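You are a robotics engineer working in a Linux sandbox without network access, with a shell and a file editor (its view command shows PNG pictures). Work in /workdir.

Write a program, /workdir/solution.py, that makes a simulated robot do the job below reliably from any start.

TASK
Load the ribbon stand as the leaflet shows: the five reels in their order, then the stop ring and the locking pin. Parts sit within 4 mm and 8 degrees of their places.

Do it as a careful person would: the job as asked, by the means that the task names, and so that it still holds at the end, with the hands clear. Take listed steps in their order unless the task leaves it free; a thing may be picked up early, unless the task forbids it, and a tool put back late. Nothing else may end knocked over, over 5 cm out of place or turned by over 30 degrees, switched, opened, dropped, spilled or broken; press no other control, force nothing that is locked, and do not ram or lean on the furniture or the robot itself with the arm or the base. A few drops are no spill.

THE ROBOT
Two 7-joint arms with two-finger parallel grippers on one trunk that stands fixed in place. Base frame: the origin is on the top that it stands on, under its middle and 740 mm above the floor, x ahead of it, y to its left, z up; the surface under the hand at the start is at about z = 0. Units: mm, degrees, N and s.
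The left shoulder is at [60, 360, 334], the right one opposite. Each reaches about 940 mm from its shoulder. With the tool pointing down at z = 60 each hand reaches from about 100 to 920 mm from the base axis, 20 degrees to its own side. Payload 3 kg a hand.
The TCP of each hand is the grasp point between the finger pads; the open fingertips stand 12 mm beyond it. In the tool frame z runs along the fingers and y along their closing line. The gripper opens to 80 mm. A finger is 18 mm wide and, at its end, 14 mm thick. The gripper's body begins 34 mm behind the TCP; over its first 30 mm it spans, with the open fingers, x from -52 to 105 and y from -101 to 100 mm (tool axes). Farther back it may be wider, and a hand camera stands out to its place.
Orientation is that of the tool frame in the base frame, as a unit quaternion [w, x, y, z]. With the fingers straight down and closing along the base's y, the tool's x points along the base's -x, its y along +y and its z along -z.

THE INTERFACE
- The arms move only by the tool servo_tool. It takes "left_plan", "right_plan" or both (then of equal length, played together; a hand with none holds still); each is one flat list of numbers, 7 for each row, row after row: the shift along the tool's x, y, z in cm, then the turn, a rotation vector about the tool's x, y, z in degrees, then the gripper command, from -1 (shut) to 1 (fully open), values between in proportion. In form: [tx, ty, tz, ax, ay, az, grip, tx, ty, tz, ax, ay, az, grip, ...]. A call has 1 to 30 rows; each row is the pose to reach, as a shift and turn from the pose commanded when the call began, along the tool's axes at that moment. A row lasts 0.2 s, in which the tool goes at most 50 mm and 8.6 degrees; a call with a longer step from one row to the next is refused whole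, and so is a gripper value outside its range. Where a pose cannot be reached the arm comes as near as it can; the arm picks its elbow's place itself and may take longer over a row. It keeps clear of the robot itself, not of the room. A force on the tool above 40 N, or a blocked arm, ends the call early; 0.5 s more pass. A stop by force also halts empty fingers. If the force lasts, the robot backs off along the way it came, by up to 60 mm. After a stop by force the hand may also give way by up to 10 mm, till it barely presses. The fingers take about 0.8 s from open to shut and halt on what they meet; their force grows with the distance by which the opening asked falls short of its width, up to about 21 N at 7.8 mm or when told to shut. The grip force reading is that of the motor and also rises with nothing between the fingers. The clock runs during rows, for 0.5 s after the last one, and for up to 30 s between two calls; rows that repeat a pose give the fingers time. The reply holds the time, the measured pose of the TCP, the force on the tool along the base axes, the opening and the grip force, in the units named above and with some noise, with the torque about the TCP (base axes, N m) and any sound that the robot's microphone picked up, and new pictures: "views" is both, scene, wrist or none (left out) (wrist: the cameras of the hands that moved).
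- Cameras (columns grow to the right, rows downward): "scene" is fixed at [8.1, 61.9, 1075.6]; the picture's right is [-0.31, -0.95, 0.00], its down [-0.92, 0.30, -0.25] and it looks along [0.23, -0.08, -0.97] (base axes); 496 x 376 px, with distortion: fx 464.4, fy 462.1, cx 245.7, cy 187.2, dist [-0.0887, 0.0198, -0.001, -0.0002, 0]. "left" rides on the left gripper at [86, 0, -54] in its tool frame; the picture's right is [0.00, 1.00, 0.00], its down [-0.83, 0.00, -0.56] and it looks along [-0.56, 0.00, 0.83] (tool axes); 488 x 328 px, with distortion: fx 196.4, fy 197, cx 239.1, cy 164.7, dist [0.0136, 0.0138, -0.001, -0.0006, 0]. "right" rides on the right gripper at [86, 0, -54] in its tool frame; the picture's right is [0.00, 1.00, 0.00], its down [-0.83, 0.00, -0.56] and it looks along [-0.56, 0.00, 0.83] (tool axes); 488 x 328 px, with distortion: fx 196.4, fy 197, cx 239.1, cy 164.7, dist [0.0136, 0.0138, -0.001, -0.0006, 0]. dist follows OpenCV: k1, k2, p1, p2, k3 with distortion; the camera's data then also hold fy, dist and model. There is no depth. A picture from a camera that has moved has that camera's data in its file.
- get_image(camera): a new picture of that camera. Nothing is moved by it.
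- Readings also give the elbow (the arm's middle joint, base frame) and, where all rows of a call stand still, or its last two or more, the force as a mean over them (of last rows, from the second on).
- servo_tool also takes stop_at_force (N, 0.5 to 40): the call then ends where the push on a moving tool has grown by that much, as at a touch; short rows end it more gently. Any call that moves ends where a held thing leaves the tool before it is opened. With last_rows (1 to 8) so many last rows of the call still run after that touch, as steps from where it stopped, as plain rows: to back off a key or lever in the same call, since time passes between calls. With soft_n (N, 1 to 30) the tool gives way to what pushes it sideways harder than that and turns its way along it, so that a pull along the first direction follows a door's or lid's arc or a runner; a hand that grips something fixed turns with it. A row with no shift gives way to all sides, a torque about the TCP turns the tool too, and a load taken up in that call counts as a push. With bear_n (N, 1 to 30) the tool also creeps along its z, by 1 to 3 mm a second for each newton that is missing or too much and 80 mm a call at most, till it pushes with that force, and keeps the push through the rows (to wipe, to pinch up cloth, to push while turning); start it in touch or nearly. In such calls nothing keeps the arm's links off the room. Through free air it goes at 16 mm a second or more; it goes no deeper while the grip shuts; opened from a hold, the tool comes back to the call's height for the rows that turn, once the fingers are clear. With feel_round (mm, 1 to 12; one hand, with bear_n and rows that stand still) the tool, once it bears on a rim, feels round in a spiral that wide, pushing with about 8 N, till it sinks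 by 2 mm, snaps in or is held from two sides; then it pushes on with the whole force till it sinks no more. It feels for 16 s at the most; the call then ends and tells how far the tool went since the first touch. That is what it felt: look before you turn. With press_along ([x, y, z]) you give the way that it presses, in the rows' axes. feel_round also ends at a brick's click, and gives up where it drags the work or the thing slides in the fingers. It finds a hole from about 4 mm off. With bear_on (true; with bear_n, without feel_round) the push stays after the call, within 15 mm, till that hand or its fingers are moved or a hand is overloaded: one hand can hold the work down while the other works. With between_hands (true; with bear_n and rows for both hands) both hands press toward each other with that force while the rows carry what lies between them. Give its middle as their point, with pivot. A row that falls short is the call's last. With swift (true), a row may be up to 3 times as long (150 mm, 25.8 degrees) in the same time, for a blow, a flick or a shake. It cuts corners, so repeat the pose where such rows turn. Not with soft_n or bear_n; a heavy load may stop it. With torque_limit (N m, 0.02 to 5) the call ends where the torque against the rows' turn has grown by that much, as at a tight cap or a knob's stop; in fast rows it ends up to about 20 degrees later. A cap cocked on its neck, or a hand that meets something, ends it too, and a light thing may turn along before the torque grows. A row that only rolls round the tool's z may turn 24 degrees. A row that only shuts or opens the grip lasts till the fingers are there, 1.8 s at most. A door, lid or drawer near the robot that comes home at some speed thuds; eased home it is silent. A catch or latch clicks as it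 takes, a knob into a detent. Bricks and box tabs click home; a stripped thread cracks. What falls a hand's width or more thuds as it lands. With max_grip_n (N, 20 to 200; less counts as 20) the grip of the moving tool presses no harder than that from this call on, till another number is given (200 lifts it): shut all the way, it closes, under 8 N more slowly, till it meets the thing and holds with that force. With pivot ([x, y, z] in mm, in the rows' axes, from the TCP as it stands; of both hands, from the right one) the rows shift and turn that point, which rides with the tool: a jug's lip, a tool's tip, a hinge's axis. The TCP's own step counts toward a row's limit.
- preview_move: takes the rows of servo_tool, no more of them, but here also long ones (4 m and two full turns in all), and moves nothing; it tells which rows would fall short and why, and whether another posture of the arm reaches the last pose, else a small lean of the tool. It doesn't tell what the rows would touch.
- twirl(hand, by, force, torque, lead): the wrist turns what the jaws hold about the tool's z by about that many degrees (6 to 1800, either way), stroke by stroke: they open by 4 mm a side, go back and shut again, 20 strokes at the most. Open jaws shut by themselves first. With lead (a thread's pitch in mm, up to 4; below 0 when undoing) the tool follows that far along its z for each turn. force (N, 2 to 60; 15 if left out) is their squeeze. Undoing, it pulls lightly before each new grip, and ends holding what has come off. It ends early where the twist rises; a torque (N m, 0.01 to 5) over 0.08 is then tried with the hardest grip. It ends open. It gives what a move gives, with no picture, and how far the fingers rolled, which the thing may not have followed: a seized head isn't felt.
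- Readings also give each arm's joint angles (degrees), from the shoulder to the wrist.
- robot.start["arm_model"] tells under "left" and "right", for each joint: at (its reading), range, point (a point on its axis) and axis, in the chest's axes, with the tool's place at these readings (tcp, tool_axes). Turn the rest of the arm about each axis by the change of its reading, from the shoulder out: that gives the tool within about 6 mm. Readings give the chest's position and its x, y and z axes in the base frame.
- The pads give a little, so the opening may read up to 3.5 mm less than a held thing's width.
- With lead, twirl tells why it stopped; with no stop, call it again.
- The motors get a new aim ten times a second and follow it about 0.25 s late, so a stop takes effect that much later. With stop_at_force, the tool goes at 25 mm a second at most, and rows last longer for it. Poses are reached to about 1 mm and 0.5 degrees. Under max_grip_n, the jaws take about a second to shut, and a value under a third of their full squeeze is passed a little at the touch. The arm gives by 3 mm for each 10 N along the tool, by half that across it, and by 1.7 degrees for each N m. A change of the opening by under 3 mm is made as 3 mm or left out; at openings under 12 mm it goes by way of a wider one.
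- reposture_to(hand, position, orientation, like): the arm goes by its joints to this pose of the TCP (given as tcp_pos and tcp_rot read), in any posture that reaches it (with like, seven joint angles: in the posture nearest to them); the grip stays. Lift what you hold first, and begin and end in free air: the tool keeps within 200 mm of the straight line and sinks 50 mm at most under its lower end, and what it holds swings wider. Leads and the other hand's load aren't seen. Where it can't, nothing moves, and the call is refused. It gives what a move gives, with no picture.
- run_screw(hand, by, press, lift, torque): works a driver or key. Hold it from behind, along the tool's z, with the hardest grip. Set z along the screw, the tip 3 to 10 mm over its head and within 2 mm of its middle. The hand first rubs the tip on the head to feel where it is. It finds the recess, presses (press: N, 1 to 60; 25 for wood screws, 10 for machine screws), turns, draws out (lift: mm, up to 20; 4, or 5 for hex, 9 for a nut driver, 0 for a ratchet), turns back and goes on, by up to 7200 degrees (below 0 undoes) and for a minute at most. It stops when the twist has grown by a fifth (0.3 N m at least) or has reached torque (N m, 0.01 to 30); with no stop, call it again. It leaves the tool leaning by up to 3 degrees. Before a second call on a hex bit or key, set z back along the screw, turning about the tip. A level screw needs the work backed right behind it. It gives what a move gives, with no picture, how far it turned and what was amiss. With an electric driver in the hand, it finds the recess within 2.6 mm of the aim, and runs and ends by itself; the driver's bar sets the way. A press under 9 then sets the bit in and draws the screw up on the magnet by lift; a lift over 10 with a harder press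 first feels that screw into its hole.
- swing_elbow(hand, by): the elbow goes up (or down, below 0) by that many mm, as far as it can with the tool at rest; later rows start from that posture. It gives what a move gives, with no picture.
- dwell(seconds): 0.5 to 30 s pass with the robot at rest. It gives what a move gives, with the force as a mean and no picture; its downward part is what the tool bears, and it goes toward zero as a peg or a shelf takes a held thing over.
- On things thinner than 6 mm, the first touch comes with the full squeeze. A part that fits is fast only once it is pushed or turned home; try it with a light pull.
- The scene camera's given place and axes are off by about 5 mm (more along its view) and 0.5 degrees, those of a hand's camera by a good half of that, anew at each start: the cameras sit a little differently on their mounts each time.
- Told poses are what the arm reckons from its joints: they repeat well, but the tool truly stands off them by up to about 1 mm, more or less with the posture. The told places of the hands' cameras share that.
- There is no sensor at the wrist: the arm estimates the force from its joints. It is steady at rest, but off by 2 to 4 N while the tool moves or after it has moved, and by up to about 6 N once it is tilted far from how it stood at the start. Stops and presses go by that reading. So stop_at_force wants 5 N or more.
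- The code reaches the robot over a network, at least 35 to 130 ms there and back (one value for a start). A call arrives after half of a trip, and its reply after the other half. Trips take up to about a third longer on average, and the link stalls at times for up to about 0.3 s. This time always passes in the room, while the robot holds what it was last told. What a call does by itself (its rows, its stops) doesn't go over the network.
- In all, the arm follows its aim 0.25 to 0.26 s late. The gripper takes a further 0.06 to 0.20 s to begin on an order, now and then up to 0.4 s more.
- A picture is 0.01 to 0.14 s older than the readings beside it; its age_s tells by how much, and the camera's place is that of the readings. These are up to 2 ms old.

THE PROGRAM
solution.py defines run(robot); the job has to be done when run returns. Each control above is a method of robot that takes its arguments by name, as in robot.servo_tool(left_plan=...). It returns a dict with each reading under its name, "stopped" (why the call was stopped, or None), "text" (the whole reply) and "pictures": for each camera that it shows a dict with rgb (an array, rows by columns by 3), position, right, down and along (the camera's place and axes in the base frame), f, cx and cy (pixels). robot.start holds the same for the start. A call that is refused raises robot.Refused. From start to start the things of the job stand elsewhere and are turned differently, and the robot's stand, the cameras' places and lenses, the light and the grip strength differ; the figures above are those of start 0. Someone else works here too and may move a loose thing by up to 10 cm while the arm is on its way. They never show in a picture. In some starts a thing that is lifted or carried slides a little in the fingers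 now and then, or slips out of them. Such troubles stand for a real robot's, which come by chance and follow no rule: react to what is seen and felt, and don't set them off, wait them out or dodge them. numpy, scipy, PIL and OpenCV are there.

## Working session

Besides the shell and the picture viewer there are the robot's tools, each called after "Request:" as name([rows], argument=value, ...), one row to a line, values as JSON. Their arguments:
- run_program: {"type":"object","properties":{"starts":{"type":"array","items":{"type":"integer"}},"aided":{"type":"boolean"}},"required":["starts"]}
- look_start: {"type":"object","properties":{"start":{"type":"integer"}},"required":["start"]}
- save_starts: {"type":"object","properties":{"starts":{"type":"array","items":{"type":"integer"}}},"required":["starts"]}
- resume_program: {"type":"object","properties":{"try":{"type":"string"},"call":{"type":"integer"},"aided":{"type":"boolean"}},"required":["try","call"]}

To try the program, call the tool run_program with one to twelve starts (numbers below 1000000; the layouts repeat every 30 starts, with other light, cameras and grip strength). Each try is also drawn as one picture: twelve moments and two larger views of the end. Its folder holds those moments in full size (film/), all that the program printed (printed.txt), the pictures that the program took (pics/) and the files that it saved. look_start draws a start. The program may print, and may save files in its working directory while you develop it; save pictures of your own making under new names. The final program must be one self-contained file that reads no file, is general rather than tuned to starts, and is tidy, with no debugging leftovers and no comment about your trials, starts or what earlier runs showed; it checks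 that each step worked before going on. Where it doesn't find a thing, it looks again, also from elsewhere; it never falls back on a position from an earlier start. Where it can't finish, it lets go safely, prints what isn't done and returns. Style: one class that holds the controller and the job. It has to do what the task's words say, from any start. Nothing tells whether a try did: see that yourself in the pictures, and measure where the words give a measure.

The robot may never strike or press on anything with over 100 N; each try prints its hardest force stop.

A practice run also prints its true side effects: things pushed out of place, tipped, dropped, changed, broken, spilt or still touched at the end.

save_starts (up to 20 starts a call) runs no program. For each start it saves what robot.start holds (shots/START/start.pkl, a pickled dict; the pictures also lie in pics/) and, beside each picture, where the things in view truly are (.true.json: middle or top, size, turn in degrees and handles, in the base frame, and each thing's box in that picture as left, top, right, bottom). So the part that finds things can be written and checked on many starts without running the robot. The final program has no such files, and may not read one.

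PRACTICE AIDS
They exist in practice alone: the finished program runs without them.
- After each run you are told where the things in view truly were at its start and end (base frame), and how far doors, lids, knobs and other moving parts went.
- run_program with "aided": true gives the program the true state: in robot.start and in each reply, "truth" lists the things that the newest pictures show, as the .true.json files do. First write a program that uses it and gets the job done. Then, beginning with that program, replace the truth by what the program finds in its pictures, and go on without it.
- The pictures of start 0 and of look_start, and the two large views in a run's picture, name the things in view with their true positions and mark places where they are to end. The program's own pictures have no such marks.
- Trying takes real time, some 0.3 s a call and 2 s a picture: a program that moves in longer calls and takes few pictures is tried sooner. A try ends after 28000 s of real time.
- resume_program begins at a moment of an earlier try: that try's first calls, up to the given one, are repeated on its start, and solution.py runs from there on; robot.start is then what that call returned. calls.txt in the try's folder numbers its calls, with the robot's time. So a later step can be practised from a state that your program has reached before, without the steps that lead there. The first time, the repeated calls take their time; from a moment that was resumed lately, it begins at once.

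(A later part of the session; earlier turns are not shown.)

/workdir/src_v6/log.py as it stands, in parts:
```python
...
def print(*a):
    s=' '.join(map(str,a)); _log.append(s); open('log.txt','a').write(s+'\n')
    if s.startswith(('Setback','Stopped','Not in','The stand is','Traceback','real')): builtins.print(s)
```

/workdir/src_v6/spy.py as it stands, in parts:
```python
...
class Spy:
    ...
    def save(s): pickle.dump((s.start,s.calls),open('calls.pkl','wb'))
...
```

View /tmp/end85.png

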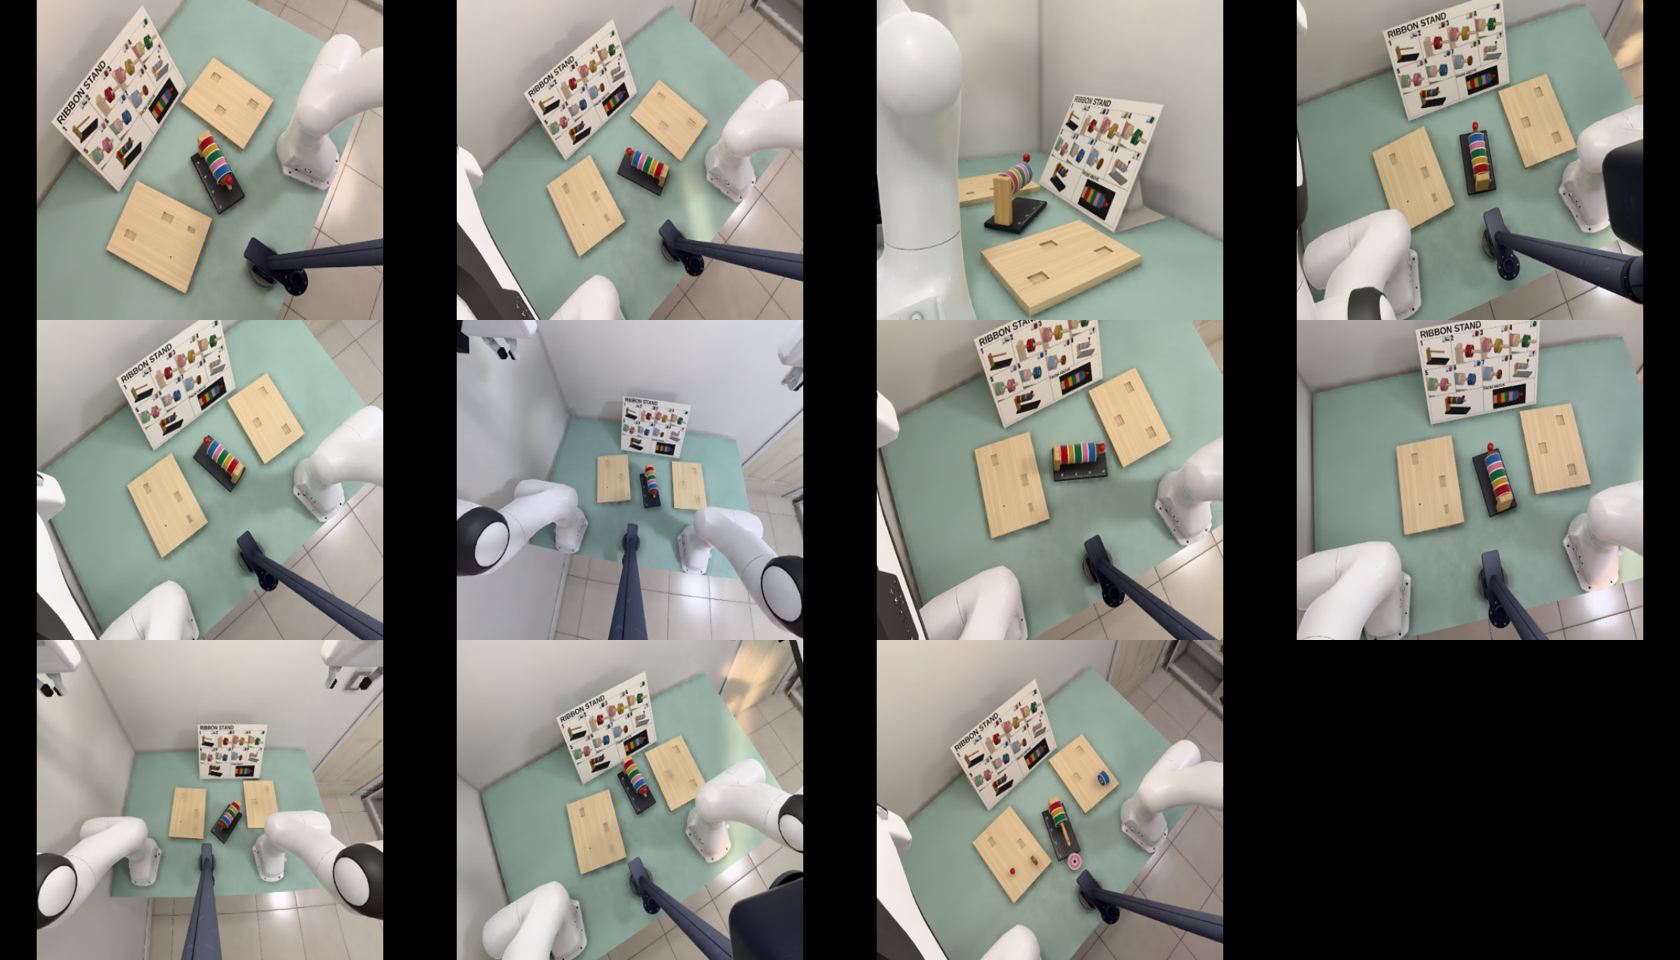

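View /workdir/runs/085_start329/film.png

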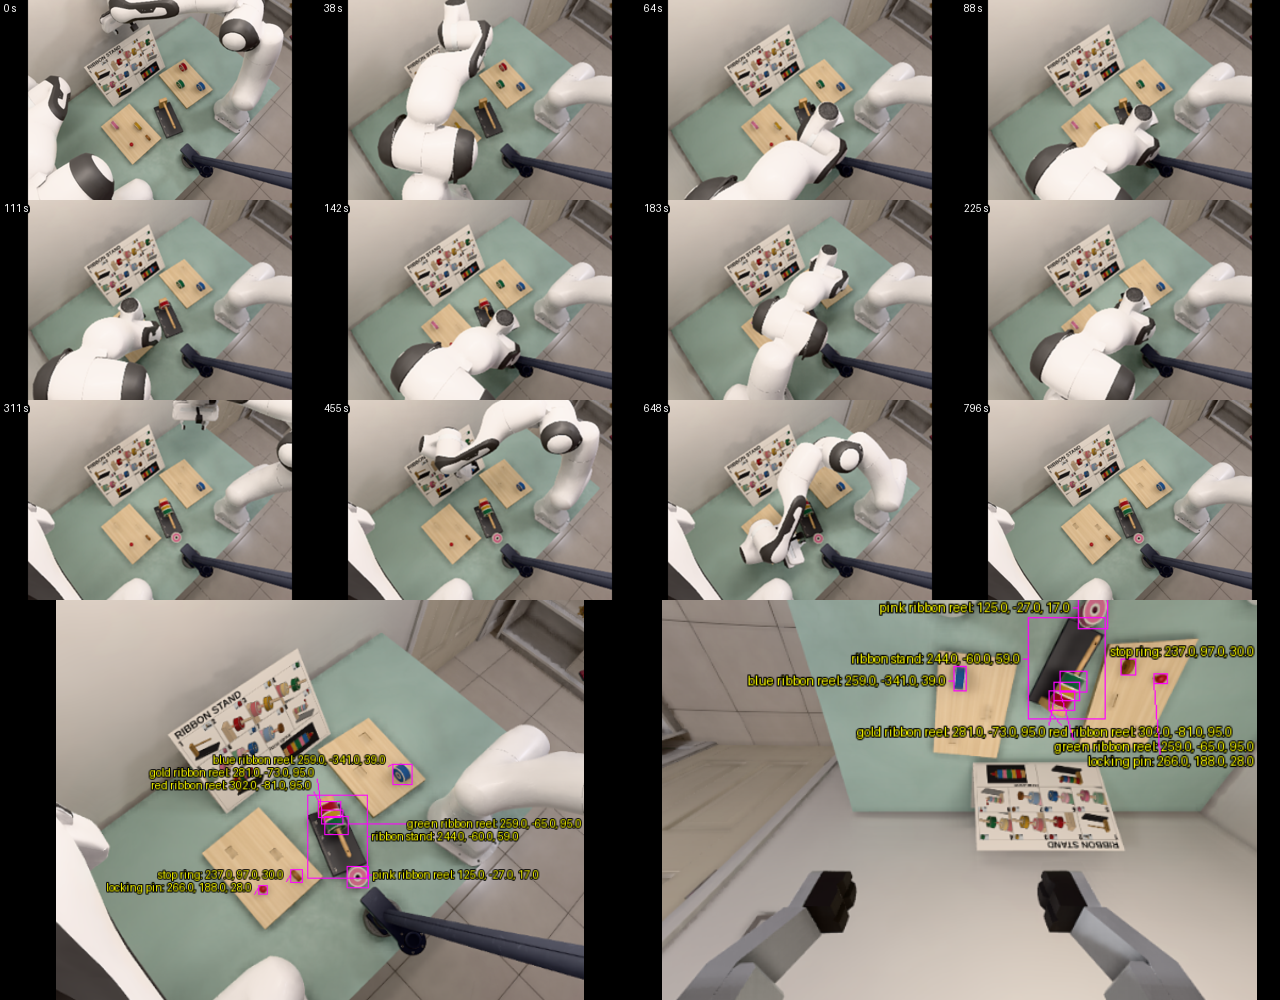

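```bash
cd /workdir && cmp solution.py final_v6.py && cmp solution.py runs/085_start329/solution.py && echo same; python3 - <<'E'
from PIL import Image
import glob
W=Image.new('RGB',(3*650,2*440))
for r,s in enumerate((326,323)):
    ps=sorted(p for p in glob.glob(f'/workdir/runs/085_start{s}/pics/*.png') if 'scene' not in p)
    print(ps[-3:])
    for i,p in enumerate(ps[-3:]):
        W.paste(Image.open(p).resize((650,437),Image.LANCZOS),(i*650,r*440))
W.save('/tmp/close85.png')
im=Image.open(sorted(glob.glob('/workdir/runs/085_start326/film/*.png'))[-1]); print(im.size)
w,h=im.size
im.crop((int(w*.38),int(h*.33),int(w*.58),int(h*.66))).resize((800,int(800*h*.33/(w*.2))),Image.LANCZOS).save('/tmp/top326.png')
E
grep -n "print(\|open(\|#.*\(start [0-9]\|trial\|run [0-9]\)" solution.py
```

```text
same
['/workdir/runs/085_start326/pics/297_right.png', '/workdir/runs/085_start326/pics/299_right.png', '/workdir/runs/085_start326/pics/310_right.png']
['/workdir/runs/085_start323/pics/353_right.png', '/workdir/runs/085_start323/pics/355_right.png', '/workdir/runs/085_start323/pics/364_right.png']
(640, 400)
1550:                print(f"Setback: {trouble}.")
1566:                print(f"Stopped: {trouble}.")
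1568:        print("Not in place: " + ", ".join(missing) + "." if missing else "The stand is loaded.")
```

View /tmp/close85.png

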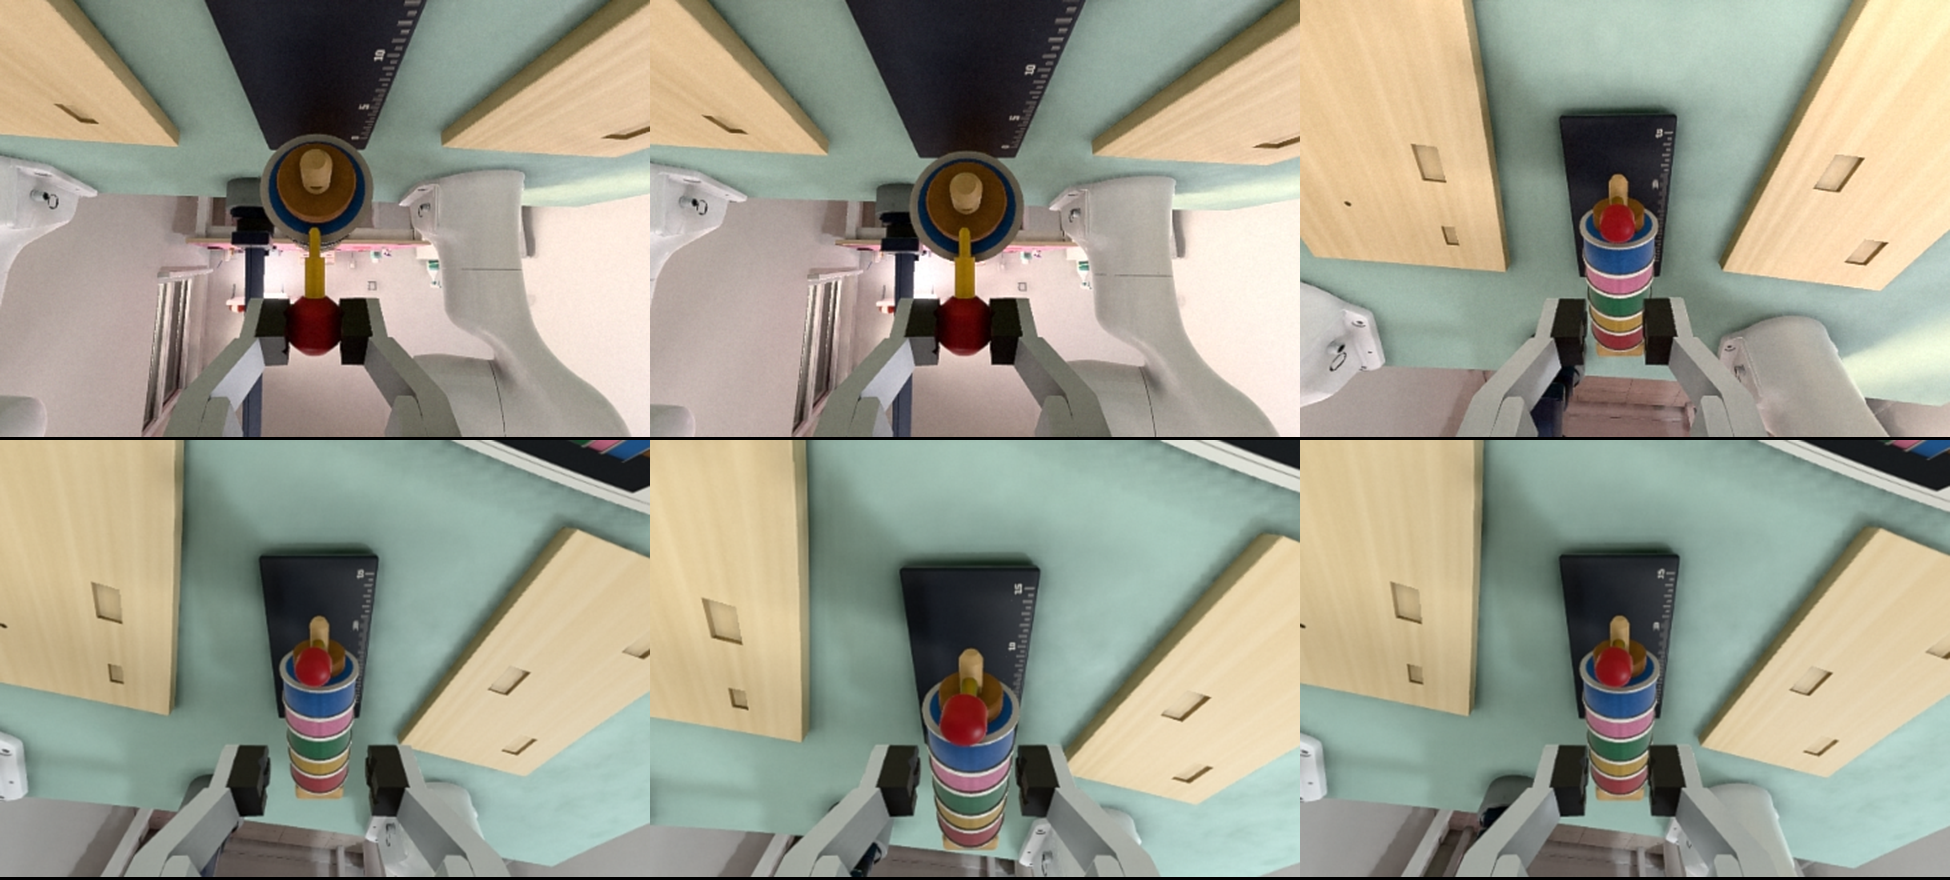

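View /tmp/top326.png

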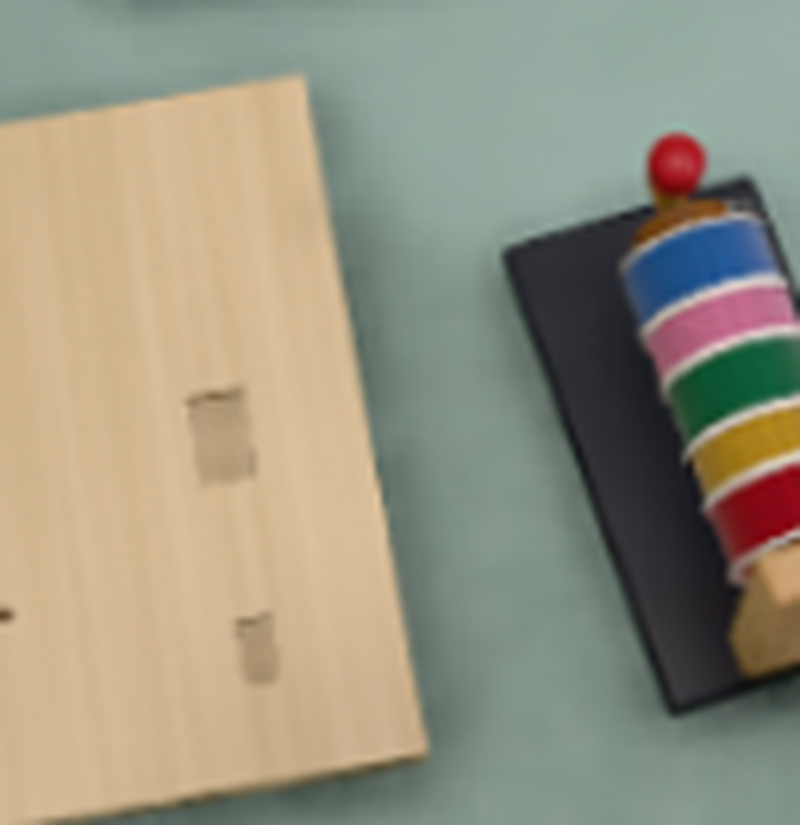

